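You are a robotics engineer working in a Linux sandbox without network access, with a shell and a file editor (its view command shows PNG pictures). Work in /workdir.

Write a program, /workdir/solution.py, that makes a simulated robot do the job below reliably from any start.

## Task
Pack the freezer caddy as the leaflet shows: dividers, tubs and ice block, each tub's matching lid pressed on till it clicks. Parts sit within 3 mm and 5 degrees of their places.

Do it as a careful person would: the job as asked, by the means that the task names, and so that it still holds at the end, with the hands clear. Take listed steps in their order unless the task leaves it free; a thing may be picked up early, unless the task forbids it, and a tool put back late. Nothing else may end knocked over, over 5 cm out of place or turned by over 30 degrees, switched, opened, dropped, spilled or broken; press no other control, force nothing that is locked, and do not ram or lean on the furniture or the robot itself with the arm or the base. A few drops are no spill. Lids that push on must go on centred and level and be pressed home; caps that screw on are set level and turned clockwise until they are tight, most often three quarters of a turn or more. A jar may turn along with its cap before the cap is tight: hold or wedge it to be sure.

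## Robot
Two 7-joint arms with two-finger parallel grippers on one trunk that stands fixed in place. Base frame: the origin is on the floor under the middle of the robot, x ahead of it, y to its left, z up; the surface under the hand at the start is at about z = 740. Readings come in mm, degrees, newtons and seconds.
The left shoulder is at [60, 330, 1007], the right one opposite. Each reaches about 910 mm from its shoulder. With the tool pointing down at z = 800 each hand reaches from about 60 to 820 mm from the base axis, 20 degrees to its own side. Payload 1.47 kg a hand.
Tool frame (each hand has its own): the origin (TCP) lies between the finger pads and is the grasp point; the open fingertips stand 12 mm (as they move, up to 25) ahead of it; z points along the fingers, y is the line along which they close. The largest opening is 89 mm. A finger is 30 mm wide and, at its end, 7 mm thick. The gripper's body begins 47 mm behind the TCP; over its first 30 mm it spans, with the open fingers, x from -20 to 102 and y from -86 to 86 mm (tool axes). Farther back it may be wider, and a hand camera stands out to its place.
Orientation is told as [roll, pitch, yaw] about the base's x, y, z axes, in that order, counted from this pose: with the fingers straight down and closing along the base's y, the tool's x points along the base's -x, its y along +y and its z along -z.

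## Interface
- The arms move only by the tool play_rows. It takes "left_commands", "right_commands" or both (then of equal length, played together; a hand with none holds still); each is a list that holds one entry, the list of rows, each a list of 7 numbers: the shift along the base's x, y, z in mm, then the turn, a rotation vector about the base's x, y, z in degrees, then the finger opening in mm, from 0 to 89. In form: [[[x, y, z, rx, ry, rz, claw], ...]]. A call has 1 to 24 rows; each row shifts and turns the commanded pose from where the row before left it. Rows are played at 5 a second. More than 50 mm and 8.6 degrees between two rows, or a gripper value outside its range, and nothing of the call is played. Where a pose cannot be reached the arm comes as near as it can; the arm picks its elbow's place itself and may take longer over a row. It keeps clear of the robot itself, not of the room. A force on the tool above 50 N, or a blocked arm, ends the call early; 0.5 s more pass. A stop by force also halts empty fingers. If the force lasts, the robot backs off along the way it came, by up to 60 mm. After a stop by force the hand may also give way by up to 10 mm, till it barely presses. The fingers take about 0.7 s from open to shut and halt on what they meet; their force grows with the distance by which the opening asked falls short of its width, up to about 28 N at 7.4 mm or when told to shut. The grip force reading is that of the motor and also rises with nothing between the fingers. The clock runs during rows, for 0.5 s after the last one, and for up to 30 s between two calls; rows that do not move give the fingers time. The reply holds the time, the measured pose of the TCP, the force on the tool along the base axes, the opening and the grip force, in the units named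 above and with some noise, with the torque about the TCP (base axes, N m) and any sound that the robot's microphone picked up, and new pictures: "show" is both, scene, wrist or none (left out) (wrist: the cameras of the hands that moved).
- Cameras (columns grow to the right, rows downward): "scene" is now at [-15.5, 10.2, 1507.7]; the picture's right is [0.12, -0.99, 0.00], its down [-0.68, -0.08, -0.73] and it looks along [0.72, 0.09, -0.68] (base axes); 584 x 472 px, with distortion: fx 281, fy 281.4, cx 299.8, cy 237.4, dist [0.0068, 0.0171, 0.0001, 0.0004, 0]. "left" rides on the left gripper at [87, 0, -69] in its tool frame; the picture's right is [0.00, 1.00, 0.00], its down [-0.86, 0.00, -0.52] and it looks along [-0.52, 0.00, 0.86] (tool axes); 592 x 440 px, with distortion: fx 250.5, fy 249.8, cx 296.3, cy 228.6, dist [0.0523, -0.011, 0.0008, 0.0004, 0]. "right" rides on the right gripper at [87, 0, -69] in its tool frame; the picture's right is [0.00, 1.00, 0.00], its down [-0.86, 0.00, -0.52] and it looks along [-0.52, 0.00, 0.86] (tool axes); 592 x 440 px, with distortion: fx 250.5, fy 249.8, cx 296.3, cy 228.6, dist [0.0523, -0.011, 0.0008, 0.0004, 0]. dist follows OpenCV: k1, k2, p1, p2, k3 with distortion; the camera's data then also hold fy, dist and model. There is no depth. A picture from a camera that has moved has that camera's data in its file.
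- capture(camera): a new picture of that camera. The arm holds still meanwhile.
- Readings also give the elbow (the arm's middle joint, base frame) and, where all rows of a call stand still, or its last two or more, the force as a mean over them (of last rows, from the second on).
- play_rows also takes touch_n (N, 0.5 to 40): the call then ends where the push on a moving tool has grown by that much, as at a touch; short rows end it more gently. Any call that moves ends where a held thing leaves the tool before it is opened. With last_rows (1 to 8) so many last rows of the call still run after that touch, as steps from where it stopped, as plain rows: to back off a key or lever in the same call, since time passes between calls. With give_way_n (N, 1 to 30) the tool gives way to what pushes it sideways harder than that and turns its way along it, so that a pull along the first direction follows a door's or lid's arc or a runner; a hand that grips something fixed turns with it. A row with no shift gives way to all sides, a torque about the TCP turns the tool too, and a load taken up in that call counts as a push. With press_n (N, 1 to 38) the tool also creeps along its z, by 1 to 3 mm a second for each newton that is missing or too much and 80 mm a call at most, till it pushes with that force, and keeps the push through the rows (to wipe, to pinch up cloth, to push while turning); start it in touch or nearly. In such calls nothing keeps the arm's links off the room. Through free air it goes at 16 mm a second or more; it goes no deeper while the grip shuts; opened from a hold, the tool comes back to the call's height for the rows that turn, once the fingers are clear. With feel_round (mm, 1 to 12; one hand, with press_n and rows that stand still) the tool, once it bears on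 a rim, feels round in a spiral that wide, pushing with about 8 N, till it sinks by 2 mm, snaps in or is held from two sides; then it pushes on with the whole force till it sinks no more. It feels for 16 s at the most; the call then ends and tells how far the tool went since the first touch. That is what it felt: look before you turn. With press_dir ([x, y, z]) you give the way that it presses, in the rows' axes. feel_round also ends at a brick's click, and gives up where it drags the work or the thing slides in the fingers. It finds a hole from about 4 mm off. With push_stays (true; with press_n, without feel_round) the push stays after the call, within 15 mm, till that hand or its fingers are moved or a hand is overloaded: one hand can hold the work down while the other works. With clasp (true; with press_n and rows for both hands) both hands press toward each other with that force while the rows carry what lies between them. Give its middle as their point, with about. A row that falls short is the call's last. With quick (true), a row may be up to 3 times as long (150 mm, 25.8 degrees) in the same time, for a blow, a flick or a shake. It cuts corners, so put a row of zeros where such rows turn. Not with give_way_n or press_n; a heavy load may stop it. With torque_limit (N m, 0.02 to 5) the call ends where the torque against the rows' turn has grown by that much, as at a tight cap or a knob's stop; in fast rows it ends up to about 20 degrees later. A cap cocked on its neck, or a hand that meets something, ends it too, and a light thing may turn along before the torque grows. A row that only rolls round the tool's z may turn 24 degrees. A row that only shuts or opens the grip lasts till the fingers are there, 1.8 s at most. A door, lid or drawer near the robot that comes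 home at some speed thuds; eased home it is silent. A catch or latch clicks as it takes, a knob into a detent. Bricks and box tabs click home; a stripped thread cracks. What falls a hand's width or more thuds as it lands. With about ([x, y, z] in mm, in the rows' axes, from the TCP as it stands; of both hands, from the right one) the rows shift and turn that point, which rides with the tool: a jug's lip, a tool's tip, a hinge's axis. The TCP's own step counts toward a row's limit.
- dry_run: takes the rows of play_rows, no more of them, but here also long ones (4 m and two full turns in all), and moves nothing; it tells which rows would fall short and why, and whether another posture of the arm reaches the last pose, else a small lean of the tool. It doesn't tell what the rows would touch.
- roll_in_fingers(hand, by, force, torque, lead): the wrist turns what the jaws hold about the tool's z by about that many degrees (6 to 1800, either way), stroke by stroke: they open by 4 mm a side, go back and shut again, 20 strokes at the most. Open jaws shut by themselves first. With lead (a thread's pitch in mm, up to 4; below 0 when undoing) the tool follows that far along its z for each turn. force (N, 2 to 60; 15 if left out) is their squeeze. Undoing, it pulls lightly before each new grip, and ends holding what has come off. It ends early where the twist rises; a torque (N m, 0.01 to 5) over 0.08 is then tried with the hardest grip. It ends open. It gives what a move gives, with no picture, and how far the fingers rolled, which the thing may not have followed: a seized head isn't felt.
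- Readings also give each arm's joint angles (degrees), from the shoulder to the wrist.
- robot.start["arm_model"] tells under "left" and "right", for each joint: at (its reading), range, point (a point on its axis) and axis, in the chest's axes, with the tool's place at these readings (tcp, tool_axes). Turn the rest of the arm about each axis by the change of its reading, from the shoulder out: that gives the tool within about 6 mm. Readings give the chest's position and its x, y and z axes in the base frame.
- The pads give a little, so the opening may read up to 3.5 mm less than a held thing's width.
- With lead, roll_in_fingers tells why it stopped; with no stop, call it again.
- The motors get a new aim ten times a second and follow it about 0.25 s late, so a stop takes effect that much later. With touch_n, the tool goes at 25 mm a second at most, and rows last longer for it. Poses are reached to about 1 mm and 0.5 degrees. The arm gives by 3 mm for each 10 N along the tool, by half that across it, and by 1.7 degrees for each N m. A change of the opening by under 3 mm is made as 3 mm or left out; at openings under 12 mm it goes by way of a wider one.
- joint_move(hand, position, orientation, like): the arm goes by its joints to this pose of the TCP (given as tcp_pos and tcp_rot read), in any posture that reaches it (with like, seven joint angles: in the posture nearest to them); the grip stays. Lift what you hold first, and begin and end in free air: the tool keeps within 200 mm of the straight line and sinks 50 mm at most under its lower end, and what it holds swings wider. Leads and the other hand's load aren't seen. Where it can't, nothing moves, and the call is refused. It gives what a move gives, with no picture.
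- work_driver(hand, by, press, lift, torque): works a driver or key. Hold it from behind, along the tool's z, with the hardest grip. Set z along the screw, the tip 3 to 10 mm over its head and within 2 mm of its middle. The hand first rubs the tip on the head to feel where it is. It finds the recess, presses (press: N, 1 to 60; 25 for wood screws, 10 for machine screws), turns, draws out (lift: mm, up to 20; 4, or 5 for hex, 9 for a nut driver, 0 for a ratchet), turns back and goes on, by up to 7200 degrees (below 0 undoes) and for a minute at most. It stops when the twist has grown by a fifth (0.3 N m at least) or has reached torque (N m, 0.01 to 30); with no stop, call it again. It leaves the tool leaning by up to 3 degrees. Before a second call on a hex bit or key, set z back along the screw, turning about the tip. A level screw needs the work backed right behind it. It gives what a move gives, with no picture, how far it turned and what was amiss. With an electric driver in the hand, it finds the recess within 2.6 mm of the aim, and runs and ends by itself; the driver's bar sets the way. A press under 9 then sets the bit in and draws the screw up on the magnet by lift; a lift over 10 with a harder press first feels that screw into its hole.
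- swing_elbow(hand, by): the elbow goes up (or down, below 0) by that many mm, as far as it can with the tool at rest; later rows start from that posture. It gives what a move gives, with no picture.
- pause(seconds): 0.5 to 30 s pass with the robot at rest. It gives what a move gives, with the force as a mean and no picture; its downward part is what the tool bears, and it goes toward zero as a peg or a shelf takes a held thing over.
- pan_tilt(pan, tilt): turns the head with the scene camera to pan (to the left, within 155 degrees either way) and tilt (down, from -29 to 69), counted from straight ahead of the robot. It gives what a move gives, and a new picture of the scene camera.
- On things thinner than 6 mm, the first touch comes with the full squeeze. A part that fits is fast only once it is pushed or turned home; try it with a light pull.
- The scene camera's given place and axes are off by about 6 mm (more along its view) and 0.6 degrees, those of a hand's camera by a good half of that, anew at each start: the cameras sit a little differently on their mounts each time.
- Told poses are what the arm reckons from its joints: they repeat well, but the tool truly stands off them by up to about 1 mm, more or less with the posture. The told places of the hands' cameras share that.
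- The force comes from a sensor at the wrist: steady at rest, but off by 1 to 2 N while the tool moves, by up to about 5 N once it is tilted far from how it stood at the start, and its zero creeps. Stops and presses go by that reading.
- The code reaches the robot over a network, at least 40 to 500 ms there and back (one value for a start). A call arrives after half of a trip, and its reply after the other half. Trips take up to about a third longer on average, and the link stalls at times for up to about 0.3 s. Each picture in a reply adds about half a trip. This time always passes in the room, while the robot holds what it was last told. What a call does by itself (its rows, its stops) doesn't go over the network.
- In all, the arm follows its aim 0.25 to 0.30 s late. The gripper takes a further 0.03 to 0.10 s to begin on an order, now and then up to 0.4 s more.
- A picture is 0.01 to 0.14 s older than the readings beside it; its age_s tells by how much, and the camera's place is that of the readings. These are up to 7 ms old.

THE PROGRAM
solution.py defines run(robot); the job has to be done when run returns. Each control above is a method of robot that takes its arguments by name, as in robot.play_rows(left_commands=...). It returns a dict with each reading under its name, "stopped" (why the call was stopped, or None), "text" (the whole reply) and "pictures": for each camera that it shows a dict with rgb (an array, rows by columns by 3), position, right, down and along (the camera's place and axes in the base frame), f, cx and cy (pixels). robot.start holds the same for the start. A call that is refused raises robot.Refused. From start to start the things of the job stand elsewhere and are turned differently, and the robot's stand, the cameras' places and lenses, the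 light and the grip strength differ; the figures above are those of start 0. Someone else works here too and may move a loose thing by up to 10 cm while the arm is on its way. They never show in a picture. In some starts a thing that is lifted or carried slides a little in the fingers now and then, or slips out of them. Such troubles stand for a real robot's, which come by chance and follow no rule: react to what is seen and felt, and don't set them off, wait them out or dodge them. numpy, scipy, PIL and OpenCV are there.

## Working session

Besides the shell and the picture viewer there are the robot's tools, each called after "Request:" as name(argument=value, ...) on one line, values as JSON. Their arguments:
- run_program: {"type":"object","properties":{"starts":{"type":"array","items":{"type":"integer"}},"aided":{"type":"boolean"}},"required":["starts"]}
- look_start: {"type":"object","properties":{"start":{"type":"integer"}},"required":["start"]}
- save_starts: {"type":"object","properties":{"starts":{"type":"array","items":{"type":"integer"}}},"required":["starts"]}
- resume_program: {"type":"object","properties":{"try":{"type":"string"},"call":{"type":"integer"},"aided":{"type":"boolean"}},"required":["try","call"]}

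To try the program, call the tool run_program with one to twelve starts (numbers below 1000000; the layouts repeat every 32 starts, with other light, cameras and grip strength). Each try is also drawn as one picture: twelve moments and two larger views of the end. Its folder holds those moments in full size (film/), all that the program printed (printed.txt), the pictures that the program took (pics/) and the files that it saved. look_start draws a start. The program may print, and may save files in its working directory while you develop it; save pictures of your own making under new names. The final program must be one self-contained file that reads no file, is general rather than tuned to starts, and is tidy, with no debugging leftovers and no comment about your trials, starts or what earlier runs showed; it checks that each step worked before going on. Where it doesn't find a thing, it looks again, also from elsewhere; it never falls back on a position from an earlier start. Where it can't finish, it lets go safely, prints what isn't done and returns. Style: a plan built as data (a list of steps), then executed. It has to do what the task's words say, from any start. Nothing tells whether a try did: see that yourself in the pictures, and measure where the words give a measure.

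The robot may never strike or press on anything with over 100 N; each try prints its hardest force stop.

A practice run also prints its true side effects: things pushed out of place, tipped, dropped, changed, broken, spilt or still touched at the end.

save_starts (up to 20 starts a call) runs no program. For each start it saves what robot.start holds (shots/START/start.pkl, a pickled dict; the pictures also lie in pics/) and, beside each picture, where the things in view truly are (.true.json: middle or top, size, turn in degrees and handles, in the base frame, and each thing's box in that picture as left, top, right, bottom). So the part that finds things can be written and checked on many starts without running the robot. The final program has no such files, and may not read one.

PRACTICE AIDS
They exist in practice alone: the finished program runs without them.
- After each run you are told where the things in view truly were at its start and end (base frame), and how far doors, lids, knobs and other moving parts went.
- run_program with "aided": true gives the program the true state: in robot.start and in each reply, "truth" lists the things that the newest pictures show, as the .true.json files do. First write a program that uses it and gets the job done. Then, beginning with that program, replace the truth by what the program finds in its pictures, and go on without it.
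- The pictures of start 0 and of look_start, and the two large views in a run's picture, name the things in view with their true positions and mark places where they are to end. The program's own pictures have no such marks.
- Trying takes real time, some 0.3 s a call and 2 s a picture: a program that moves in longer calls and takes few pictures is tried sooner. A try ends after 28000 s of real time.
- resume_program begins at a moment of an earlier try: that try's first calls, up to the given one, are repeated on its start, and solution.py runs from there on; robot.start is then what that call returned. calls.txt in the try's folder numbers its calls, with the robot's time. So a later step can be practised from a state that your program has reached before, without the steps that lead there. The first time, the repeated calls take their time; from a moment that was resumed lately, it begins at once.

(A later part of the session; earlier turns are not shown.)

```bash
cd /workdir && cat src/a_geometry.py src/b_vision.py
```

```text
"""Packs the freezer caddy as its leaflet shows: dividers, tubs, lids and ice block.

Lengths are in mm, angles in degrees and forces in N.
"""
import itertools
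from dataclasses import dataclass

import cv2
import numpy as np
from scipy.optimize import least_squares
from scipy.spatial.transform import Rotation

# ---------------------------------------------------------------- geometry

X, Y, Z = np.eye(3)
FINGERS_DOWN = np.diag([-1.0, 1.0, -1.0])
CAMERA_IN_TOOL = np.array([87.0, 0.0, -69.0])
CAMERA_TILT = 31.0              # tilt of the tool at which its camera looks straight down
TABLE = 740.0
FLOOR = TABLE + 4.0             # inside the trays, the rack and the caddy
CLEAR = TABLE + 78.0            # above everything that stands on the table


class Trouble(Exception):
    """A step did not go as it should."""


def turn(vector):
    """The matrix of a rotation vector."""
    return cv2.Rodrigues(np.radians(np.asarray(vector, float)))[0]


def turn_vector(matrix):
    return Rotation.from_matrix(matrix).as_rotvec(degrees=True)


def unit(v):
    return v / np.maximum(np.linalg.norm(v, axis=-1, keepdims=True), 1e-9)


def wrap(angle, period=360.0):
    return (angle + period / 2) % period - period / 2


def heading(v):
    return float(np.degrees(np.arctan2(v[1], v[0])))


def flat_distance(a, b):
    return float(np.hypot(a[0] - b[0], a[1] - b[1]))


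class Pose:
    """A frame: its origin p and its axes, the columns of R."""

    def __init__(self, p=(0, 0, 0), R=np.eye(3)):
        self.p, self.R = np.array(p, float), np.array(R, float)

    def __matmul__(self, other):
        return Pose(self.world(other.p), self.R @ other.R)

    def inverse(self):
        return Pose(-self.p @ self.R, self.R.T)

    def world(self, points):
        return np.asarray(points, float) @ self.R.T + self.p

    def local(self, points):
        return (np.asarray(points, float) - self.p) @ self.R

    def shifted(self, by):
        return Pose(self.p + by, self.R)

    def nudged(self, x):
        """Shifted by x[:3] and turned by x[3:], both in its own axes."""
        return self @ Pose(x[:3], turn(x[3:]))

    @property
    def yaw(self):
        return heading(self.R[:, 0])


def upright(p, yaw=0.0):
    return Pose(p, turn(Z * yaw))


def tool_axes(yaw, tilt=0.0):
    """Fingers down, turned by yaw, with the camera's side raised by tilt."""
    return turn(Z * yaw) @ turn(Y * tilt) @ FINGERS_DOWN


def camera_over(point, yaw, tilt=CAMERA_TILT):
    """The tool pose that brings the hand's camera to this point."""
    R = tool_axes(yaw, tilt)
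    return Pose(point - R @ CAMERA_IN_TOOL, R)


def fingertip(gap):
    """How far the fingertips stand ahead of the TCP; they ride on 55 mm links."""
    return float(np.sqrt(55.0 ** 2 - (gap / 2 - 9.0) ** 2) - 29.75)


def corners(xs, ys, zs):
    return np.array(list(itertools.product(xs, ys, zs)), float)


def circle(radius, z=0.0, count=24):
    a = np.arange(count) * 2 * np.pi / count
    return np.c_[radius * np.cos(a), radius * np.sin(a), np.full(count, float(z))]


def gripper_hulls(gap):
    """Convex pieces of the gripper, in the tool frame."""
    tip, half = fingertip(gap), gap / 2
    finger = [corners((-15, 15), (half, half + 7), (tip, tip - 39)),
              corners((-9, 9), (half, half + 13), (tip - 7, tip - 40)),
              np.r_[corners((-15, 15), (half + 3, half + 18), (tip - 37,)),
                    corners((-15, 15), (14, half + 48), (tip - 72,))]]
    return finger + [hull * (1, -1, 1) for hull in finger] + [corners((-24, 24), (-50, 50), (-43, -80))]


# ---------------------------------------------------------------- pictures

HUES = {"red": (5, 17), "yellow": (42, 13), "green": (103, 34), "teal": (184, 19), "blue": (215, 13)}


class View:
    """A picture of a hand's camera, with the camera's corrected place."""

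    def __init__(self, picture, tool, gap, mount=np.zeros(6), white=np.ones(3)):
        self.rgb = picture["rgb"].astype(np.float32) / np.float32(white)
        self.K = np.array([[picture["f"], 0, picture["cx"]],
                           [0, picture.get("fy", picture["f"]), picture["cy"]], [0, 0, 1.0]])
        self.dist = np.array(picture.get("dist", np.zeros(5)), float)
        u, _, vt = np.linalg.svd(np.c_[picture["right"], picture["down"], picture["along"]])
        self.told = Pose(picture["position"], u @ vt)
        self.tool, self.gap = tool, gap
        self.maps = {}
        self.remount(mount)

    def remount(self, mount):
        self.camera = self.told.nudged(mount)
        self.free = np.zeros(self.rgb.shape[:2], np.uint8)
        self.free[3:-3, 3:-3] = 1
        self.free = self.without([self.tool.world(hull) for hull in gripper_hulls(self.gap)])

    def without(self, hulls):
        """The mask of usable pixels, less those that the convex hulls cover."""
        covered = np.zeros_like(self.free)
        for hull in hulls:
            cv2.fillConvexPoly(covered, cv2.convexHull(np.int32(np.round(self.project(hull)))), 1)
        return self.free & (1 - cv2.dilate(covered, np.ones((7, 7), np.uint8)))

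    def project(self, points):
        q = self.camera.local(points)
        xy = q[..., :2] / np.maximum(q[..., 2:], 1e-3)
        k1, k2, p1, p2, k3 = self.dist
        r = np.minimum((xy * xy).sum(-1), 3.0)
        x, y = np.clip(xy[..., 0], -20, 20), np.clip(xy[..., 1], -20, 20)
        gain = 1 + r * (k1 + r * (k2 + r * k3))
        return np.stack([self.K[0, 0] * (x * gain + 2 * p1 * x * y + p2 * (r + 2 * x * x)) + self.K[0, 2],
                         self.K[1, 1] * (y * gain + 2 * p2 * x * y + p1 * (r + 2 * y * y)) + self.K[1, 2]], -1)

    def sees(self, points):
        return bool(sample(self.free, self.project(points)).all())

    def channel(self, name):
        """A map in which things of that colour stand out; "white" is brightness."""
        if name not in self.maps:
            r, g, b = cv2.split(cv2.GaussianBlur(self.rgb, (0, 0), 0.7))
            self.maps[name] = {"red": lambda: r - (g + b) / 2, "yellow": lambda: (r + g) / 2 - b,
                               "green": lambda: 1.5 * (g - 0.35 * r - 0.65 * b),
                               "teal": lambda: np.minimum(g, b) - r, "blue": lambda: b - (r + g) / 2,
                               "white": lambda: 80 * np.log((r + g + b) / 3 + 20)}[name]()
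        return self.maps[name]

    def coloured(self, name):
        """How surely each pixel has that colour, from 0 to 1."""
        if "hsv" not in self.maps:
            self.maps["hsv"] = cv2.cvtColor(cv2.GaussianBlur(self.rgb, (0, 0), 1.0), cv2.COLOR_RGB2HSV)
        hue, saturation, value = cv2.split(self.maps["hsv"])
        middle, width = HUES[name]
        least = {"green": 0.17, "teal": 0.2}.get(name, 0.3)
        return (np.clip((width - np.abs(wrap(hue - middle))) / 4 + 0.5, 0, 1)
                * np.clip((saturation * value / (value + 5) - least) / 0.15, 0, 1)).astype(np.float32)

    def bright_lines(self):
        """How surely each pixel lies on a thin bright line, from 0 to 1."""
        lines = cv2.morphologyEx(self.channel("white"), cv2.MORPH_TOPHAT, np.ones((9, 9), np.uint8))
        return np.clip((lines - 2) / 8, 0, 1)


def sample(image, pixels):
    pixels = np.asarray(pixels, np.float32)
    if pixels.ndim == 2:
        return sample(image, pixels[None])[0]
    return cv2.remap(image, pixels[..., 0], pixels[..., 1], cv2.INTER_LINEAR)


class Grid:
    """A level raster, on which pictures are laid out as seen from above."""

    def __init__(self, middle, reach, step):
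        self.step, self.low = step, np.asarray(middle[:2], float) - reach
        self.xy = self.low + np.stack(np.meshgrid(*[np.arange(0, 2 * r, step) for r in np.broadcast_to(reach, 2)]), -1)

    def lay(self, view, image, z):
        """The image on the plane at height z, and where on that plane the view sees."""
        pixels = view.project(np.dstack([self.xy, np.full(self.xy.shape[:2], z)]))
        return sample(image, pixels), sample(view.free, pixels) > 0

    def point(self, column, row, z):
        return np.r_[self.low + self.step * np.array([column, row]), z]


# ---------------------------------------------------------------- camera mounts

def texture_matches(views, half=14, search=10):
    """Pairs of views with the rays in which both see the same patches of the table."""
    grid = Grid(np.mean([view.tool.p for view in views], 0), 280, 1.2)
    layers = []
    for view in views:
        layer, seen = grid.lay(view, view.channel("white"), TABLE)
        inner = cv2.erode(np.uint8(seen), np.ones((2 * (half + search) + 1,) * 2, np.uint8), borderValue=0)
        layers.append((cv2.GaussianBlur(layer, (0, 0), 1.0) - cv2.GaussianBlur(layer, (0, 0), 6), inner > 0))
    matches, wide = [], half + search
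    for a, b in itertools.combinations(range(len(views)), 2):
        pairs = []
        for i, j in 20 * np.argwhere((layers[a][1] & layers[b][1])[::20, ::20]):
            patch = layers[a][0][i - half:i + half + 1, j - half:j + half + 1]
            if patch.std() < 0.5:
                continue
            score = cv2.matchTemplate(layers[b][0][i - wide:i + wide + 1, j - wide:j + wide + 1],
                                      patch, cv2.TM_CCOEFF_NORMED)
            _, best, _, (column, row) = cv2.minMaxLoc(score)
            if best < 0.8 or not 0 < min(column, row) <= max(column, row) < 2 * search:
                continue
            w = score[row - 1:row + 2, column - 1:column + 2]
            cross = (w[0, 0] + w[2, 2] - w[0, 2] - w[2, 0]) / 4
            bend = np.array([[w[1, 0] - 2 * best + w[1, 2], cross], [cross, w[0, 1] - 2 * best + w[2, 1]]])
            if np.linalg.eigvalsh(bend)[1] < -0.02:
                fine = np.linalg.solve(bend, [(w[1, 0] - w[1, 2]) / 2, (w[0, 1] - w[2, 1]) / 2])
                pairs.append((grid.point(j, i, TABLE),
                              grid.point(j + column - search + fine[0], i + row - search + fine[1], TABLE)))
        if pairs:
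            here, there = np.array(pairs).transpose(1, 0, 2)
            matches.append((a, b, views[a].camera.local(here), views[b].camera.local(there)))
    return matches


def find_mount(views):
    """How the camera truly sits on the hand: the correction with which all views agree on the table."""
    def on_table(camera, rays):
        d = rays @ camera.R.T
        return camera.p[:2] + d[:, :2] * (TABLE - camera.p[2]) / d[:, 2:]

    def misses(x):
        cameras = [view.told.nudged(x) for view in views]
        return np.concatenate([(on_table(cameras[a], here) - on_table(cameras[b], there)).ravel()
                               for a, b, here, there in matches] + [x / (8, 8, 12, 1, 1, 1)])

    mount = np.zeros(6)
    for scale in (1.5, 0.5):
        matches = texture_matches(views)
        if len(matches) < len(views):
            return None
        mount = least_squares(misses, mount, loss="cauchy", f_scale=scale).x
        for view in views:
            view.remount(mount)
    return mount if np.median(np.abs(misses(mount))) < 0.7 else None


# ---------------------------------------------------------------- outlines

@dataclass
class Edges:
    """Points on a thing's rounded edges, each between two faces with the normals side and top."""
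    points: np.ndarray
    along: np.ndarray
    side: np.ndarray
    top: np.ndarray
    rounding: float
    colour: str
    window: tuple = ()          # the radius and height of a level disc that the points must be seen against

    def outline(self, eye):
        """The points that are on the outline as seen from eye, and their outward normals."""
        out = unit(np.cross(self.along, eye - self.points))
        out *= np.sign((out * (self.side + self.top)).sum(1))[:, None]
        on = ((out * self.side).sum(1) >= 0) & ((out * self.top).sum(1) >= -0.02)
        if self.window:
            rays = self.points - eye
            on &= np.hypot(*(eye + rays * (self.window[1] - eye[2]) / rays[:, 2:]).T[:2]) < self.window[0]
        inner = self.points - self.rounding * (self.side + self.top)
        return (inner + self.rounding * out)[on], self.along[on], out[on]


def box_edges(size, rounding, colour, pitch, margin=4.0, top_only=False):
    """The edges of a box that stands on the origin."""
    half, rows = np.array(size) / 2, []
    for k, (i, j) in enumerate(((1, 2), (0, 2), (0, 1))):
        reach = max(half[k] - margin, 0.0)
        for t, si, sj in itertools.product(np.linspace(-reach, reach, int(2 * reach / pitch) + 1), (-1, 1), (-1, 1)):
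            if not top_only or (j == 2 and sj > 0):
                along, side, top = np.eye(3)[k], si * np.eye(3)[i], sj * np.eye(3)[j]
                rows.append((t * along + (side + top) * half + Z * half[2], along, side, top))
    return Edges(*np.array(rows).transpose(1, 0, 2), rounding, colour)


def ring_edges(radius, levels, rounding, colour, window=(), count=64):
    """Level circles round the origin; each level is (z, 1 for a top edge, -1 for a foot, 0 for a bare disc)."""
    side = np.tile(circle(1, 0, count), (len(levels), 1))
    z, facing = np.repeat(np.array(levels, float), count, 0).T
    return Edges(radius * side + np.outer(z, Z), np.cross(Z, side), side, np.outer(facing, Z), rounding, colour, window)


@dataclass
class Fit:
    pose: Pose
    support: float              # the share of the outline in sight that lies on an edge
    count: int                  # the number of points on an edge
    doubt: np.ndarray           # how far the pose may be off, in its own axes


def edge_points(view, free, edges, pose, reach):
    """Searches the picture across the outline; gives the edges found and the number of points in sight."""
    points, along, out = edges.outline(pose.local(view.camera.p))
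    if not len(points):
        return None, 0
    pixels = view.project(pose.world(points))
    tangent = unit(view.project(pose.world(points + 0.2 * along)) - pixels)
    normal = tangent[:, ::-1] * (1, -1)
    scale = ((view.project(pose.world(points + 0.2 * out)) - pixels) * normal).sum(1) / 0.2
    normal *= np.sign(scale)[:, None]
    seen = sample(free, pixels) > 0
    if not seen.any():
        return None, 0
    points, pixels, tangent, normal = points[seen], pixels[seen], tangent[seen], normal[seen]
    span = max(reach * np.median(np.abs(scale[seen])), 2.0)
    steps = np.arange(-np.ceil(span) - 1, np.ceil(span) + 1.1, 0.5)
    line = pixels[:, None] + normal[:, None] * steps[:, None]
    profile = sum(sample(view.channel(edges.colour), line + k * tangent[:, None]) for k in (-1.5, 0, 1.5)) / 3
    fall = (profile[:, :-4] - profile[:, 4:]) / 2 * (sample(free, line)[:, 2:-2] > 0)
    steps, rows = steps[2:-2], np.arange(len(points))
    best = np.clip((fall * np.exp(-0.5 * (steps / span) ** 2)).argmax(1), 1, len(steps) - 2)
    for _ in range(3):
        best = np.clip(best + np.argmax([fall[rows, best + k] for k in (-1, 0, 1)], 0) - 1, 1, len(steps) - 2)
    before, peak, after = (fall[rows, best + k] for k in (-1, 0, 1))
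    good = (peak > max(1.5, 0.2 * np.percentile(peak, 75))) & (peak >= before) & (peak >= after)
    offset = steps[best] + 0.25 * (before - after) / np.minimum(before - 2 * peak + after, -1e-6)
    return (view, points[good], (pixels + normal * offset[:, None])[good], normal[good]), len(points)


def fit_outline(views, shape, guess, freedom, reaches=(6, 3, 1.5), hiding=()):
    """Moves a shape (a list of Edges) from the guess till its outline lies on the edges in the views.

    freedom tells how far the guess may be off along and about its own axes; hiding lists hulls in front.
    """
    freedom = np.array(freedom, float)
    basis = np.diag(freedom)[:, freedom > 0]
    masks = [view.without(hiding) for view in views]

    def misses(x):
        pose = guess.nudged(basis @ x)
        return np.concatenate([((view.project(pose.world(points)) - pixels) * normal).sum(1)
                               for view, points, pixels, normal in found])

    x = np.zeros(basis.shape[1])
    for reach in reaches:
        results = [edge_points(view, mask, edges, guess.nudged(basis @ x), reach)
                   for view, mask in zip(views, masks) for edges in shape]
        found = [result for result, count in results if count and len(result[1])]
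        if sum(len(result[1]) for result in found) < 8:
            return Fit(guess, 0.0, 0, freedom)
        for _ in range(5):
            miss = misses(x)
            slope = np.array([misses(x + 1e-3 * e) - miss for e in np.eye(len(x))]).T / 1e-3
            weight = 1 / (1 + (miss / max(0.5, 1.5 * np.median(np.abs(miss)))) ** 2)
            stiffness = slope.T @ (slope * weight[:, None]) + np.eye(len(x))
            x = x - np.linalg.solve(stiffness, slope.T @ (weight * miss) + x)
    count = int((np.abs(misses(x)) < 1.2).sum())
    doubt = np.sqrt(np.diag(basis @ np.linalg.inv(stiffness) @ basis.T))
    return Fit(guess.nudged(basis @ x), count / sum(n for _, n in results), count, doubt)
```

```bash
cd /workdir && cat src/c_things.py src/d_arm.py
```

```text
# ---------------------------------------------------------------- things

@dataclass(eq=False)
class Kind:
    """A sort of thing. Its origin is the middle of its foot, and its length lies along x."""
    name: str
    size: tuple
    corner: float = 0.0         # the radius of its corners, seen from above
    period: float = 180.0       # the turn after which it looks the same; 0 if it is round
    wall: float = 0.0           # the thickness of its wall, if it is open above
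    colour: str = "white"
    levels: tuple = ()          # heights at which its colour fills its outline
    shape: tuple = ()

    def distance(self, points):
        """How far points in its frame lie outside it, seen from above."""
        q = np.abs(points[..., :2]) - np.array(self.size[:2]) / 2 + self.corner
        outside = np.linalg.norm(np.maximum(q, 0), axis=-1) + np.minimum(q.max(-1), 0) - self.corner
        return np.maximum(outside, -outside - self.wall) if self.wall else outside

    def hull(self):
        length, width, height = self.size
        if self.period:
            return corners((-length / 2, length / 2), (-width / 2, width / 2), (0, height))
        return np.r_[circle(length / 2), circle(length / 2, height)]


@dataclass(eq=False)
class Thing:
    kind: Kind
    pose: Pose

    def hull(self):
        return self.pose.world(self.kind.hull())

    def distance(self, points):
        """How far points lie beside or above it."""
        local = self.pose.local(points)
        return np.maximum(self.kind.distance(local), local[..., 2] - self.kind.size[2])


def divider(name, length):
    return Kind(name, (length, 4, 36), colour="teal", levels=(13, 23, 33),
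                shape=(box_edges((length, 4, 36), 0.5, "teal", 4, 5),))


def rim_edges():
    """Both edges of the caddy's rim, which is brighter than what lies beside it."""
    outer, inner = (box_edges((288 - less, 148 - less, 36), 0, "white", 4, 5, top_only=True) for less in (0, 8))
    outer.top = inner.top = np.zeros(3)
    inner.side = -inner.side
    return outer, inner


def food_edges(colour):
    """The food in a tub shows its colour where it is seen through the tub's mouth."""
    (r0, z0), (r1, z1) = (25.8, 44.5), (26.4, 56.0)
    return ring_edges(r0, [(z0, 0)], 0, colour, (r1, z1)), ring_edges(r1, [(z1, 0)], 0, colour, (r0, z0))


FOODS = {"tomato": "red", "broth": "yellow", "spinach": "green"}
TUBS = {food: Kind(f"{food} tub", (54, 54, 56), 27, 0, colour=colour, levels=(44.5,), shape=food_edges(colour))
        for food, colour in FOODS.items()}
LIDS = {food: Kind(f"{colour} lid", (60, 60, 12), 30, 0, colour=colour, levels=(12,),
                   shape=(ring_edges(29.8, [(12, 1), (0, -1)], 1.5, colour),)) for food, colour in FOODS.items()}
LONG, SHORT = divider("long divider", 279), divider("short divider", 139)
ICE = Kind("ice block", (56, 56, 65), 6, 90, colour="blue", levels=(55,),
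           shape=(box_edges((56, 56, 57), 5, "blue", 3, 8),))
CADDY = Kind("caddy", (288, 148, 36), wall=4, shape=rim_edges())
PARTS = [LONG, SHORT, ICE, *TUBS.values(), *LIDS.values()]


def refit(views, thing, within, hiding=()):
    """The pose of a thing that stands level within so many mm of where it is thought to be, or None."""
    kind = thing.kind
    freedom = (within, within, 1, 0, 0, 100 * within / kind.size[0] if kind.period else 0)
    fit = fit_outline(views, kind.shape, thing.pose, freedom, (1.5 * within, 3, 1.5), hiding)
    return fit if fit.support > 0.55 and fit.count > 15 else None


def laid_out(views, images, heights):
    """A grid over the table, and on it each view's image: its least over the heights, masked where unseen."""
    grid, layers = Grid((600, np.mean([view.camera.p[1] for view in views])), (340, 520), 2.0), []
    for view, image in zip(views, images):
        layer, seen = zip(*[grid.lay(view, image, z) for z in heights])
        layers.append(np.ma.array(np.min(layer, 0), mask=~np.all(seen, 0)))
    return grid, np.ma.stack(layers)


def blobs(grid, mask, z):
    """The pose, length and width of each patch of the mask."""
    for contour in cv2.findContours(np.uint8(mask), cv2.RETR_EXTERNAL, cv2.CHAIN_APPROX_NONE)[0]:
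        middle, sides, yaw = cv2.minAreaRect(contour)
        yield (upright(grid.point(*middle, z), yaw + 90 * (sides[1] > sides[0])),
               grid.step * (np.sort(sides)[::-1] + 1))


def find_caddy(views, hiding=()):
    """Searches the table for the bright line of the caddy's rim."""
    grid, layers = laid_out(views, [view.bright_lines() for view in views], [TABLE + CADDY.size[2]])
    layer, best = np.float32(layers.mean(0).filled(0)), (0.0, None)
    offsets = Grid((0, 0), 172, grid.step).xy
    for yaw in np.arange(0, 180, 2.0):
        apart = CADDY.distance(offsets @ turn(Z * yaw)[:2, :2])
        rim, beside = np.clip(0.5 - apart / 2, 0, 1), np.abs(apart - 7) < 2
        score = cv2.filter2D(layer, -1, rim / rim.sum() - beside / beside.sum(), borderType=cv2.BORDER_CONSTANT)
        _, top, _, place = cv2.minMaxLoc(score)
        if top > best[0]:
            best = (top, upright(grid.point(*place, TABLE), yaw))
    return best[1] and refit(views, Thing(CADDY, best[1]), 4, hiding)


def find_parts(views):
    """The parts that two views or more agree on, by their colour, size and height; each with how well it fits."""
    found = []
    for kind in PARTS:
        filled = [cv2.morphologyEx(view.coloured(kind.colour), cv2.MORPH_CLOSE, np.ones((5, 5))) for view in views]
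        grid, layers = laid_out(views, filled, FLOOR + np.array(kind.levels))
        for guess, size in blobs(grid, layers.min(0).filled(0) > 0.4, FLOOR):
            middle = guess.world(circle(20, kind.levels[-1], 8))
            if np.all(np.abs(size - kind.size[:2]) < 14) and sum(view.sees(middle) for view in views) > 1:
                fit = refit(views, Thing(kind, guess), 4)
                if fit:
                    found.append((fit.support, Thing(kind, upright([*fit.pose.p[:2], FLOOR], fit.pose.yaw))))
    return found


def find_trays(views):
    """The dark trays, whose rims are in the fingers' way."""
    grid, layers = laid_out(views, [view.channel("white") - np.percentile(view.channel("white"), 75) for view in views],
                            [FLOOR + 5])
    dark = cv2.morphologyEx(np.uint8(layers.mean(0).filled(0) < -48), cv2.MORPH_OPEN, np.ones((3, 3), np.uint8))
    return [Thing(Kind("tray", (*size, 11), 10, wall=9), pose) for pose, size in blobs(grid, dark, TABLE)
            if 200 < size[1] <= size[0] < 350]


# ---------------------------------------------------------------- arms

OPEN = 89.0
LONGEST_STRETCH = 641.0         # from the shoulder to the wrist, with the elbow a little bent


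def swing_and_yaw(R):
    """Splits the tool's axes into a lean from the vertical (a rotation vector) and a yaw that follows it."""
    axis = np.cross(-Z, R[:, 2])
    swing = unit(axis) * np.degrees(np.arctan2(np.linalg.norm(axis), -R[2, 2]))
    yaw = heading((turn(-swing) @ R @ FINGERS_DOWN)[:, 0])
    return turn(-Z * yaw) @ swing, yaw


class Arm:
    """One arm with its gripper and camera. Keeps track of the commanded pose."""

    def __init__(self, body, side):
        self.body, self.side = body, side
        self.sign = 1 if side == "left" else -1
        model = body.reading["arm_model"][side]
        self.shoulder = np.array(model["point"][0]) + body.reading["chest position"]
        self.aim, self.claw = self.pose, OPEN
        self.mount, self.white = np.zeros(6), np.ones(3)

    def read(self, name):
        return self.body.reading[f"{self.side}_{name}"]

    @property
    def pose(self):
        R = Rotation.from_euler("xyz", self.read("tcp_rot"), degrees=True).as_matrix()
        return Pose(self.read("tcp_pos"), R @ FINGERS_DOWN)

    @property
    def gap(self):
        return self.read("finger_gap")

    @property
    def force(self):
        return np.array(self.read("ft_force"))

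    def stretch(self, pose):
        """The least distance from the shoulder at which the wrist can lie for this tool pose."""
        x, y, z = pose.local(self.shoulder)
        return float(np.hypot(np.hypot(x, y) - 76.0, z + 247.0))

    def twist(self, pose):
        """How far the last joint is from the middle of its range, counted like a yaw."""
        return wrap(heading(pose.local(self.shoulder)) + 180.0)

    def strain(self, pose):
        """0 for an easy pose, 1 at the end of the reach or of the last joint's range, and steeply more beyond."""
        return (max(0.0, (self.stretch(pose) - LONGEST_STRETCH + 25) / 25) ** 3
                + max(0.0, (abs(self.twist(pose)) - 90) / 50) ** 3)

    def within_reach(self, pose):
        """The pose, drawn toward the shoulder as far as need be."""
        inward = unit((self.shoulder - pose.p) * (1, 1, 0))
        return pose.shifted(1.1 * max(0.0, self.stretch(pose) - LONGEST_STRETCH) * inward)

    def path(self, start, twist, goal, step, pivot):
        """Poses from start to goal, with pivot (tool frame) on a straight line and the wrist not wound up."""
        (swing0, yaw0), (swing1, yaw1) = swing_and_yaw(start.R), swing_and_yaw(goal.R)
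        a, b = start.world(pivot), goal.world(pivot)
        spin = wrap(yaw1 - yaw0)
        ahead = twist + spin - wrap(heading(goal.p - self.shoulder) - heading(start.p - self.shoulder))
        spin += 360 * round((self.twist(goal) - ahead) / 360) if abs(ahead) > 150 else 0
        angle = np.hypot(spin, np.linalg.norm(swing1 - swing0))
        length = np.linalg.norm(b - a) + np.radians(angle) * np.linalg.norm(pivot)
        count = int(np.ceil(max(length / step, angle / 8.0, 1e-6)))
        weights = np.r_[0.4, np.ones(count), 0.4] if step > 10 and count > 1 else np.ones(count)
        poses = []
        for t in np.cumsum(weights) / weights.sum():
            R = turn(Z * (yaw0 + t * spin)) @ turn(swing0 + t * (swing1 - swing0)) @ FINGERS_DOWN
            pose = Pose(a + t * (b - a) - R @ pivot, R)
            poses.append(self.within_reach(pose) if abs(spin) > 20 else pose)
        return poses

    def play(self, poses, **options):
        """Plays rows through the poses. Gives the reason for a stop, or None."""
        for first in range(0, len(poses), 24):
            part = poses[first:first + 24]
            rows = [[*(b.p - a.p).tolist(), *turn_vector(b.R @ a.R.T).tolist(), float(self.claw)]
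                    for a, b in zip([self.aim] + part, part)]
            reply = self.body.call("play_rows", **{f"{self.side}_commands": [rows]}, **options)
            self.aim = self.pose if reply["stopped"] else part[-1]
            if reply["stopped"]:
                return reply["stopped"]
        return None

    def move(self, *goals, step=45.0, pivot=np.zeros(3), touch=None):
        """Goes through the goals. With touch, tells whether it stopped on something; else it has to arrive."""
        poses, start = [], self.aim
        twist = self.sign * self.read("joint angles")[6]
        for goal in goals:
            poses += self.path(start, twist, goal, step, pivot)
            start, twist = goal, self.twist(goal)
        stopped = self.play(poses + [start], **({"touch_n": touch} if touch else {}))
        if stopped:
            if touch and "force" in stopped:
                return True
            raise Trouble(f"the {self.side} arm was {stopped}")
        here = self.pose
        shift, angle = here.p - start.p, turn_vector(here.R @ start.R.T)
        if np.linalg.norm(shift) > 6 or np.linalg.norm(angle) > 2.5:
            self.aim = here
            raise Trouble(f"the {self.side} arm fell short by {np.linalg.norm(shift):.0f} mm "
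                          f"and {np.linalg.norm(angle):.0f} degrees")
        if not touch:
            self.aim = Pose(start.p + 0.4 * shift, turn(0.4 * angle) @ start.R)
        return False

    def press(self, force, sink):
        """Pushes down till something snaps, the force is reached or the tool has sunk so far; then eases off.

        The arm's joints give under the push, so each step steers the tool back over the spot.
        """
        start, rest, snaps = self.pose, self.force[2], self.body.snaps
        for _ in range(16):
            here = self.pose
            print("   press", here.p - start.p, self.aim.p - start.p, turn_vector(here.R @ start.R.T), self.force, self.gap)
            if self.body.snaps > snaps or self.force[2] - rest > force or start.p[2] - here.p[2] > sink:
                break
            goal = Pose(self.aim.p + (start.p - here.p) * (1, 1, 0) - 2.5 * Z, start.R @ here.R.T @ self.aim.R)
            if self.play([goal]):
                break
        self.move(Pose([*start.p[:2], self.pose.p[2]], start.R), step=5)
        return self.body.snaps > snaps

    def set_claw(self, opening):
        self.claw = opening
        self.play([self.aim] * 2)

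    def look(self):
        picture = self.body.call("capture", camera=self.side)["pictures"][self.side]
        return View(picture, self.pose, self.gap, self.mount, self.white)

    def calibrate(self):
        """Finds the camera's mount and colour cast from views of the bare table before the robot."""
        stations = [(0, 0, 160, 45, 0), (0, 0, 100, 135, 0), (0, 0, 160, 225, 0), (0, 0, 100, 305, 0),
                    (0, 0, 100, 225, 0), (0, 0, 130, 180, 25), (0, 0, 160, 135, 0), (-30, 0, 130, 110, -22),
                    (0, -30, 100, 45, 0)]
        for x, y in ((390, 200), (340, 110)):
            views = []
            for dx, dy, height, yaw, tilt in stations:
                self.move(Pose((x + dx, self.sign * (y + dy), TABLE + height), tool_axes(self.sign * yaw, tilt)))
                views.append(self.look())
            mount = find_mount(views)
            if mount is not None:
                pixels = np.concatenate([view.rgb[view.free > 0][::20] for view in views])
                grey = pixels[(np.ptp(pixels, axis=1) < 0.3 * pixels.max(1)) & (pixels.max(1) > 80)]
                self.mount, self.white = mount, np.median(grey / grey.mean(1, keepdims=True), 0)
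                return
        raise Trouble(f"the {self.side} camera could not be calibrated")


class Body:
    """The robot, with its newest readings and what it has heard."""

    def __init__(self, robot):
        self.robot, self.reading = robot, dict(robot.start)
        self.snaps = 0
        self.left, self.right = Arm(self, "left"), Arm(self, "right")

    def call(self, control, **arguments):
        try:
            reply = getattr(self.robot, control)(**arguments)
        except self.robot.Refused as refusal:
            raise Trouble(f"{control} was refused: {refusal}")
        self.reading.update(reply)
        self.snaps += sum(line.count("snap") + line.count("click")
                          for line in reply["text"].splitlines() if line.startswith("heard"))
        return reply

    def other(self, arm):
        return self.right if arm is self.left else self.left
```

```bash
cd /workdir && cat src/e_grips.py src/f_packer.py src/g_plan.py src/shim.py build.py exp2.py dev.py
```

```text
# ---------------------------------------------------------------- choosing grips

@dataclass
class Handle:
    """How a kind of thing is held."""
    width: float                # between the pads
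    opening: float              # of the fingers as they come and go
    low: float                  # of the fingertips over the thing's foot
    tilts: tuple                # of the tool, about the line along which it closes
    shifts: tuple = (0,)        # of the grip along the thing, toward the wrist
    leans: tuple = (0,)         # of the tool across the thing as it picks, which the thing can follow
    period: float = 0.0         # the turn after which the grip is the same; 0 if the grip is on something round


def handle_of(kind):
    if kind is LONG:
        return Handle(4, 24, 14, (0, 10, 20, 30), (35, 105), (0, -2, 2, -4, 4, -6, 6, -8, 8), 180)
    if kind is SHORT:
        return Handle(4, 24, 14, (0, 10, 20, 30), (35,), (0, -2, 2, -4, 4, -6, 6), 180)
    if kind is ICE:
        return Handle(18, 40, 58, (0, 5, 10))
    if kind in TUBS.values():
        return Handle(54, 66, 39, (0, 5, 10, 15, 20))
    return Handle(60, 72, 1.5, (0, 5, 10, 15, 20, 25, 30))


def holds(kind):
    """Poses of the tool in the thing's frame, each with its cost."""
    handle = handle_of(kind)
    for tilt, shift in itertools.product(handle.tilts, handle.shifts):
        R = tool_axes(0, tilt)
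        aside = 0.0 if handle.period else min(9.0, 0.45 * tilt)
        tip = np.array([shift - aside, 0, handle.low + 15 * np.sin(np.radians(tilt))])
        cost = ((tilt - 10) / 30) ** 2 if handle.period else tilt / 15
        yield Pose(tip - R[:, 2] * fingertip(handle.width), R), cost + 0.002 * shift


def gripper_points(gap):
    """Points on the fingers, the gripper's body and its camera, in the tool frame."""
    tip, half = fingertip(gap), gap / 2
    finger = np.r_[corners(np.linspace(-15, 15, 5), (half + 7,), (tip, tip - 12, tip - 25, tip - 38)),
                   corners((-9, 0, 9), (half + 12.5,), (tip - 8, tip - 22, tip - 38)),
                   corners((-15, 15), (half + 18,), (tip - 38,)), corners((-15, 15), (half + 44,), (tip - 66,)),
                   corners((-22, 60, 104), (0, 48), (-47, -77))]
    return np.r_[finger, finger * (1, -1, 1)]


def clearance(tool, points, obstacles):
    near = [thing for thing in obstacles if flat_distance(thing.pose.p, tool.p) < 130 + thing.kind.size[0] / 2]
    return min([thing.distance(tool.world(points)).min() for thing in near], default=np.inf)


def lifted(tool, held=np.zeros((0, 3))):
    """The tool pose, raised till the fingers and the points that they hold are above everything."""
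    lowest = tool.world(np.r_[corners((-15, 15), (-20, 20), (25,)), held])[:, 2].min()
    return tool.shifted(Z * max(0.0, CLEAR - lowest))


def viewpoint(tool, point, bearing):
    """The tool pose, shifted level till its camera sees the point so many degrees beyond its axis."""
    ray = tool.R @ turn(Y * (bearing - CAMERA_TILT)) @ Z
    eye = tool.world(CAMERA_IN_TOOL)
    return tool.shifted(point - eye - ray * (point[2] - eye[2]) / ray[2])


@dataclass
class Grip:
    """A way to bring a thing to its place: the tool lies at frame @ hold."""
    arm: Arm
    hold: Pose
    pick: Pose                  # the frame at which it is picked, in the thing's frame
    place: Pose                 # the frame at which it is set down, in the place's frame
    cost: float


def best_frame(arm, kind, hold, pose, frames, obstacles):
    """The cheapest of the frames (each with its own cost) for the hold, at a thing or a place with this pose."""
    points, best = gripper_points(handle_of(kind).opening), (np.inf, None)
    for frame, cost in frames:
        tool = pose @ frame @ hold
        cost += 3 * max(arm.strain(tool), arm.strain(tool.shifted(Z * 70))) + abs(arm.twist(tool)) / 300
        if cost < best[0]:
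            cost += (max(0.0, 7 - clearance(tool, points, obstacles)) / 3) ** 2
            best = min(best, (cost, frame), key=lambda entry: entry[0])
    return best


def choose_grip(arms, thing, around_thing, place, around_place):
    """The arm, hold and turns that are easiest to reach and keep farthest from the things around."""
    kind, handle = thing.kind, handle_of(thing.kind)
    turns = np.arange(0, 360, handle.period or 5)
    picks = [(Pose(R=turn(Z * yaw) @ turn(X * lean)), (lean / 4) ** 2) for yaw in turns for lean in handle.leans]
    grips = []
    for arm, (hold, cost) in itertools.product(arms, holds(kind)):
        pick_cost, pick = best_frame(arm, kind, hold, thing.pose, picks, around_thing)
        yaws = pick.yaw + np.arange(0, 360, kind.period) if kind.period else turns
        place_cost, set_down = best_frame(arm, kind, hold, place, [(upright((0, 0, 0), yaw), 0.0) for yaw in yaws],
                                          around_place)
        grips.append(Grip(arm, hold, pick, set_down, cost + pick_cost + place_cost))
    return min(grips, key=lambda grip: grip.cost)


# ---------------------------------------------------------------- skills

LID_SEAT = 48.0                 # of a closed lid's lower edge over its tub's foot


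@dataclass(eq=False)
class Step:
    """One part and its place in the caddy, whose x runs to the right and whose y runs to the back."""
    skill: str
    kind: Kind
    x: float
    y: float
    yaw: float = 0.0

    @property
    def pose(self):
        return upright((self.x, self.y, FLOOR - TABLE + (LID_SEAT if self.skill == "cap" else 0)), self.yaw)

    def __str__(self):
        return f"the {self.kind.name} at {self.x:.0f}, {self.y:.0f} mm from the caddy's middle"


def leaflet_behind(divider_pose):
    """The leaflet, which leans back behind the rack."""
    foot = Pose((divider_pose.p[0] + 35, divider_pose.p[1], FLOOR), turn(Y * -60) @ turn(Z * 90))
    return Thing(Kind("leaflet", (430, 330, 10)), foot @ Pose((0, -165, -10)))


class Packer:
    """What is known of the table, and the skills that pack the caddy."""

    def __init__(self, robot):
        self.body = Body(robot)
        self.arms = (self.body.left, self.body.right)
        self.caddy, self.leaflet = None, None
        self.loose, self.trays, self.done = [], [], []

    def park(self, arm):
        home = Pose((370, 380 * arm.sign, 1000), tool_axes(135 * arm.sign))
        if np.linalg.norm(arm.pose.p - home.p) > 10:
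            arm.move(lifted(arm.aim).shifted(Z * 20), home)

    def use(self, arm):
        self.park(self.body.other(arm))
        return arm

    def prepare(self):
        for arm in self.arms:
            self.use(arm).calibrate()
        self.survey()

    def survey(self):
        """Looks over the whole table with both hands' cameras."""
        found, caddies, self.trays = [], [], []
        for arm, line in zip(self.arms, ((480, 340, 180, 20), (-420, -280, -120, 40))):
            self.use(arm).claw = 10
            views = []
            for y in line:
                arm.move(camera_over(np.array([600, y, 1090.0]), 180))
                views.append(arm.look())
            found += find_parts(views)
            caddies.append(find_caddy(views))
            self.trays += find_trays(views)
        caddies = [fit for fit in caddies if fit]
        if not caddies:
            raise Trouble("the caddy was not found")
        pose = max(caddies, key=lambda fit: fit.count * fit.support).pose
        ahead = self.caddy.pose.yaw if self.caddy else -90
        self.caddy = Thing(CADDY, upright([*pose.p[:2], TABLE], ahead + wrap(pose.yaw - ahead, 180)))
        self.loose = []
        for _, thing in sorted(found, key=lambda entry: -entry[0]):
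            if all(other.distance(thing.pose.p) > 6 for other in self.loose + self.packed()):
                self.loose.append(thing)
        for thing in self.loose:
            if thing.kind is LONG and not self.leaflet:
                self.leaflet = leaflet_behind(thing.pose)
        print("survey", self.caddy.pose.p, self.caddy.pose.yaw, [(t.kind.name, t.pose.p[:2]) for t in self.loose], len(self.trays))

    def packed(self):
        return [Thing(step.kind, self.caddy.pose @ step.pose) for step in self.done]

    def obstacles(self, but=None):
        things = self.loose + self.packed() + self.trays + [self.caddy, self.leaflet]
        return [thing for thing in things if thing and thing is not but]

    def choose(self, step):
        """The part for the step that is easiest to get, and the grip for it."""
        place = self.caddy.pose @ step.pose
        around_place = [thing for thing in self.obstacles() if flat_distance(thing.pose.p, place.p) > 1]
        options = [(thing, choose_grip(self.arms, thing, self.obstacles(thing), place, around_place))
                   for thing in self.loose if thing.kind is step.kind]
        if not options:
            raise Trouble(f"no {step.kind.name} was found")
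        return min(options, key=lambda option: option[1].cost)

    def take(self, thing, grip):
        """Looks at the thing from close by, grips it and lifts it clear."""
        arm, kind, handle = self.use(grip.arm), thing.kind, handle_of(thing.kind)
        tool = thing.pose @ grip.pick @ grip.hold
        top = np.r_[tool.p[:2] if handle.period else thing.pose.p[:2], thing.pose.p[2] + kind.levels[-1]]
        arm.claw = OPEN
        arm.move(lifted(arm.aim), viewpoint(lifted(tool), top, -8 if handle.period else 18))
        fit = refit([arm.look()], thing, 6)
        if not fit or flat_distance(fit.pose.p, thing.pose.p) > 10:
            raise Trouble(f"the {kind.name} is not where it was")
        print("take", kind.name, arm.side, "cost %.1f" % grip.cost, "at", fit.pose.p, fit.pose.yaw, "moved", fit.pose.p - thing.pose.p, fit.support, fit.count,
              "tilt", swing_and_yaw(grip.hold.R)[0], "lean", turn_vector(turn(-Z * grip.pick.yaw) @ grip.pick.R))
        thing.pose = upright([*fit.pose.p[:2], thing.pose.p[2]], fit.pose.yaw)
        tool = thing.pose @ grip.pick @ grip.hold
        arm.claw = handle.opening
        arm.move(lifted(tool), tool.shifted(Z * (kind.size[2] - handle.low + 6)))
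        if arm.move(tool, step=4, touch=5):
            raise Trouble(f"the fingers met something beside the {kind.name}")
        arm.look()
        arm.set_claw(max(0.0, handle.width - 9))
        print("gripped", arm.gap, arm.read("grasp_force"), arm.force, arm.pose.p - tool.p)
        hold = (thing.pose @ grip.pick).inverse() @ arm.pose
        arm.look()
        arm.move(tool.shifted(Z * 14), step=5)
        arm.move(lifted(tool, grip.hold.local(kind.hull())))
        print("lifted", arm.gap, arm.force, arm.read("torque"))
        if abs(arm.gap - handle.width + 1) > 3.5:
            raise Trouble(f"the {kind.name} is not in the fingers")
        self.loose.remove(thing)

    def bring(self, step, grip):
        """Carries the held thing to its place and looks at the caddy. Gives the tool's pose at the place."""
        arm, kind = grip.arm, step.kind
        held = grip.hold.local(kind.hull())
        tool = self.caddy.pose @ step.pose @ grip.place @ grip.hold
        top = np.r_[(self.caddy.pose @ step.pose).p[:2], FLOOR + 40]
        if handle_of(kind).period:
            station = lifted(tool, held).shifted(Z * 60)
        else:
            station = viewpoint(lifted(tool, held), top, 18)
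        arm.move(station, pivot=held.mean(0))
        view = arm.look()
        fit = refit([view], self.caddy, 4, [arm.pose.world(held)] + [thing.hull() for thing in self.packed()])
        print("caddy", fit and (fit.pose.p, fit.pose.yaw, fit.pose.p - self.caddy.pose.p, fit.support, fit.count, fit.doubt))
        if not fit:
            raise Trouble("the caddy is not where it was")
        self.caddy.pose = upright([*fit.pose.p[:2], TABLE], fit.pose.yaw)
        place = self.caddy.pose @ step.pose
        if step.skill == "cap":
            tub = Thing(TUBS[[f for f in LIDS if LIDS[f] is kind][0]], place.shifted(-Z * LID_SEAT))
            fit = refit([view], tub, 4, [arm.pose.world(held)])
            print("tub", fit and (fit.pose.p - tub.pose.p, fit.support, fit.count))
            if not fit:
                raise Trouble("the tub is not where it was")
            place = Pose([*fit.pose.p[:2], place.p[2]], place.R)
        return place @ grip.place @ grip.hold

    def leave(self, step, grip, tool):
        arm = grip.arm
        arm.set_claw(handle_of(step.kind).opening)
        arm.move(arm.aim.shifted(Z * 24), step=8)
        arm.claw = OPEN
        place = self.caddy.pose @ step.pose
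        arm.move(lifted(tool), viewpoint(lifted(tool).shifted(Z * 50), np.r_[place.p[:2], FLOOR + 40], 10))
        view = arm.look()
        self.done.append(step)
        caddy = refit([view], self.caddy, 4, [thing.hull() for thing in self.packed() if thing.kind not in (LONG, SHORT)])
        fit = fit_outline([view], step.kind.shape, place, (3, 3, 3, 0, 0, 2 * bool(step.kind.period)))
        print("left", caddy and (caddy.pose.p - self.caddy.pose.p, caddy.support, caddy.pose.local(fit.pose.p)), fit.support, fit.count)

    def lower(self, step, grip, tool, start, beyond, touch):
        arm = grip.arm
        arm.move(lifted(tool, grip.hold.local(step.kind.hull())), tool.shifted(Z * start))
        arm.look()
        touched = arm.move(tool.shifted(-Z * beyond), step=2, touch=touch)
        print("lowered", touched, arm.pose.p - tool.p, arm.force, arm.read("torque"), self.body.reading["stopped"], [l for l in self.body.reading["text"].split("\n") if not l.startswith(("left_", "right_", "chest", "head"))])
        arm.look()

    def slot(self, step, grip):
        tool = self.bring(step, grip)
        self.lower(step, grip, tool, 41, 3, 5)
        self.leave(step, grip, tool)

    def stand(self, step, grip):
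        tool = self.bring(step, grip)
        self.lower(step, grip, tool, 41, 3, 4)
        self.leave(step, grip, tool)

    def cap(self, step, grip):
        arm = grip.arm
        tool = self.bring(step, grip)
        self.lower(step, grip, tool, 15, 4, 4)
        for force in (10, 20, 30):
            arm.play([arm.aim] * 5, press_n=force, press_dir=[0, 0, -1])
            print("pressed", force, arm.pose.p - tool.p, arm.force, self.body.clicks, self.body.reading["stopped"], [l for l in self.body.reading["text"].split("\n") if not l.startswith(("left_", "right_", "chest", "head"))])
        arm.aim = arm.pose
        self.leave(step, grip, tool)

    def do(self, step):
        thing, grip = self.choose(step)
        self.take(thing, grip)
        getattr(self, step.skill)(step, grip)


# ---------------------------------------------------------------- the plan

COLUMNS = (-105.0, -35.0, 35.0, 105.0)
BACK, FRONT = 35.0, -35.0


def row(y, *foods):
    """A row of tubs from left to right, and then their lids."""
    return ([Step("stand", TUBS[food], x, y) for x, food in zip(COLUMNS, foods)]
            + [Step("cap", LIDS[food], x, y) for x, food in zip(COLUMNS, foods)])


PLAN = [
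    Step("slot", LONG, 0, 0),
    Step("slot", SHORT, -70, 0, 90),
    Step("slot", SHORT, 0, 0, 90),
    Step("slot", SHORT, 70, 0, 90),
    *row(BACK, "tomato", "tomato", "tomato", "broth"),
    *row(FRONT, "spinach", "spinach", "broth"),
    Step("stand", ICE, COLUMNS[3], FRONT),
]


def run(robot):
    packer = Packer(robot)
    packer.prepare()
    for step in PLAN:
        if step not in packer.done:
            packer.do(step)
    for arm in packer.arms:
        packer.park(arm)


# ---- development shim (not part of the final program)
import pickle as _pickle, sys as _sys, traceback as _tb, base64 as _b64
_run = run
_LOG = []
_STATES = {}
_RESUME = None #RESUME
_BASE = _RESUME[0] if _RESUME else 0
_KINDS = {k.name: k for k in PARTS + [CADDY]}
class _Proxy:
    def __init__(s, r):
        s._r = r; s.start = dict(r.start); s.Refused = r.Refused
        if _RESUME: s.start = {**_pickle.loads(_b64.b64decode(_RESUME[1]))['reading'], **s.start}
    def __getattr__(s, n):
        f = getattr(s._r, n)
        def g(**k):
            r = f(**k)
            e = {a: b for a, b in r.items() if a != 'pictures'}
            e['pictures'] = {c: {a: b for a, b in p.items() if a != 'rgb'} for c, p in (r.get('pictures') or {}).items()}
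            _LOG.append((n, k, e)); return r
        return g
def _t(t): return t and (t.kind.name, t.kind.size, t.kind.corner, t.kind.wall, t.pose.p, t.pose.R)
def _u(t): return t and Thing(_KINDS.get(t[0]) or Kind(t[0], t[1], t[2], wall=t[3]), Pose(t[4], t[5]))
def _state(p):
    return dict(reading={a: b for a, b in p.body.reading.items() if a not in ('pictures', 'truth')},
                arms=[(a.mount, a.white, a.aim.p, a.aim.R, a.claw) for a in p.arms], caddy=_t(p.caddy), leaflet=_t(p.leaflet),
                loose=[_t(t) for t in p.loose], trays=[_t(t) for t in p.trays], done=[PLAN.index(s) for s in p.done])
def _restore(p):
    s = _pickle.loads(_b64.b64decode(_RESUME[1]))
    for a, (m, w, ap, aR, c) in zip(p.arms, s['arms']):
        a.mount, a.white, a.claw = m, w, c
        if ap is not None: a.aim = Pose(ap, aR)
    p.caddy, p.leaflet, p.loose, p.trays = _u(s['caddy']), _u(s['leaflet']), [_u(t) for t in s['loose']], [_u(t) for t in s['trays']]
    p.done = [PLAN[i] for i in s['done']]
    if not p.loose: p.survey()
if _RESUME: Packer.prepare = _restore
_do = Packer.do
def _do2(self, step):
    _STATES[_BASE + len(_LOG)] = _state(self); print('STEP', PLAN.index(step), step); return _do(self, step)
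Packer.do = _do2
_look = Arm.look
def _look2(self):
    v = _look(self); _LOG[-1][2]['view'] = (self.side, self.mount, self.white); return v
Arm.look = _look2
_print = print
def print(*a): _print(f'[{_BASE + len(_LOG)}]', *a)
def run(robot):
    np.set_printoptions(precision=2, suppress=True, linewidth=200)
    try: _run(_Proxy(robot))
    except Exception: _tb.print_exc(file=_sys.stdout)
    finally:
        _pickle.dump([('none', {}, {'pictures': {}})] * _BASE + _LOG, open('log.pkl', 'wb')); _pickle.dump(_STATES, open('states.pkl', 'wb'))
        _print('~' * 1500)
import sys,glob,pickle,base64
parts=sorted(glob.glob('/workdir/src/[a-z]_*.py'))
extra=[a for a in sys.argv[1:] if a.endswith('.py')]
src=''.join(open(p).read() for p in parts)
open('/workdir/prog.py','w').write(src)
for e in extra: src+='\n\n'+open(e).read()
if 'final' not in sys.argv:
    shim=open('/workdir/src/shim.py').read()
    for a in sys.argv[1:]:
        if ':' in a:
            run,call=a.split(':'); st=pickle.load(open(f'/workdir/runs/{run}/states.pkl','rb'))[int(call)]
            shim=shim.replace('None #RESUME',repr((int(call),base64.b64encode(pickle.dumps(st)))))
    src+=shim
open('/workdir/solution.py','w').write(src)
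compile(src,'solution.py','exec'); print(len(src.split('\n')),'lines')
def _cap(self, step, grip):
    arm = grip.arm
    n = PLAN.index(step)
    off = {8:(0,0), 9:(1.5,0), 10:(0,2.5), 11:(3.5,0), 15:(0,0), 16:(0,-2), 17:(-5,0)}[n]
    tool = self.bring(step, grip)
    tool = tool.shifted(turn(Z*tool.yaw) @ np.array([*off,0]))
    print('offset', off)
    self.lower(step, grip, tool, 15, 3, 4)
    ok = n not in (8, 16) and arm.press(32, 9)
    print('in grip', ok, arm.pose.p - tool.p)
    if not ok:
        arm.set_claw(72); arm.move(arm.aim.shifted(Z*22), step=8); arm.set_claw(0)
        top = (tool @ grip.hold.inverse()).p + Z*12
        tilt = swing_and_yaw(tool.R)[0][1]
        t2 = Pose(top - tool.R @ np.array([-13*min(1,tilt/5), 0, fingertip(0)]), tool.R)
        arm.move(t2.shifted(Z*12))
        print('touch', arm.move(t2.shifted(-Z*4), step=2, touch=4), arm.pose.p - t2.p)
        print('tips', arm.press(35, 9), arm.pose.p - t2.p)
        arm.move(arm.aim.shifted(Z*15), step=8)
    self.leave(step, grip, tool)
Packer.cap = _cap
import pickle, glob, json, os, numpy as np, cv2
import prog as P
from prog import *
from tools import save, up
np.set_printoptions(precision=2, suppress=True, linewidth=200)
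def log(run): return pickle.load(open(f'/workdir/runs/{run}/log.pkl','rb'))
def views(run, mounts=True, only=None):
    """call number (shim's) -> View"""
    L=log(run); files=sorted([f for f in glob.glob(f'/workdir/runs/{run}/pics/*.png') if not os.path.basename(f).startswith('000')], key=lambda f:int(os.path.basename(f).split('_')[0]))
    caps=[]; acc={}
    for i,(n,k,e) in enumerate(L):
        acc={**acc,**e}
        if e['pictures']: caps.append((i+1,k,acc))
        acc={a:b for a,b in acc.items() if a!='view'}
    last={}
    for i,k,e in caps:
        if 'view' in e: last[e['view'][0]]=e['view'][1:]
    out={}
    for (i,k,e),f in zip(caps,files):
        if only is not None and i not in only: continue
        side=k['camera']; assert side in f
        pic=dict(e['pictures'][side]); pic['rgb']=cv2.imread(f)[...,::-1]
        R=Rotation.from_euler("xyz", e[side+"_tcp_rot"], degrees=True).as_matrix()
        v=View(pic,Pose(e[side+'_tcp_pos'],R@FINGERS_DOWN),e[side+'_finger_gap'],*last[side])
        v.n=i; v.side=side; v.truth=e.get('truth'); v.file=f
        out[i]=v
    return out
def show(v,k=2): return up(np.clip(v.rgb,0,255).astype(np.uint8),k)
def dots(im,px,k,col=(255,0,255),r=1):
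    for p in np.reshape(px,(-1,2)): cv2.circle(im,tuple(np.int32(np.round(((p+0.5)*k-0.5)*16))),r*16,col,-1,cv2.LINE_AA,4)
def draw(im,v,shape,pose,k,col=(255,0,255)):
    for e in shape:
        pts,_,_=e.outline(pose.local(v.camera.p))
        if len(pts):
            px=v.project(pose.world(pts)); px=px[(np.abs(px)<2000).all(1)]; dots(im,px,k,col)
def tile(ims,cols):
    h=max(i.shape[0] for i in ims); w=max(i.shape[1] for i in ims)
    rows=(len(ims)+cols-1)//cols; out=np.zeros((rows*h,cols*w,3),np.uint8)
    for n,i in enumerate(ims):
        if i.ndim==2: i=np.dstack([i]*3)
        out[n//cols*h:n//cols*h+i.shape[0],n%cols*w:n%cols*w+i.shape[1]]=i
    return out
def surveys(s):
    V=list(views(f'007_start{s}').values())
    return [v for v in V if v.side=='left'][-3:],[v for v in V if v.side=='right'][-3:]
```

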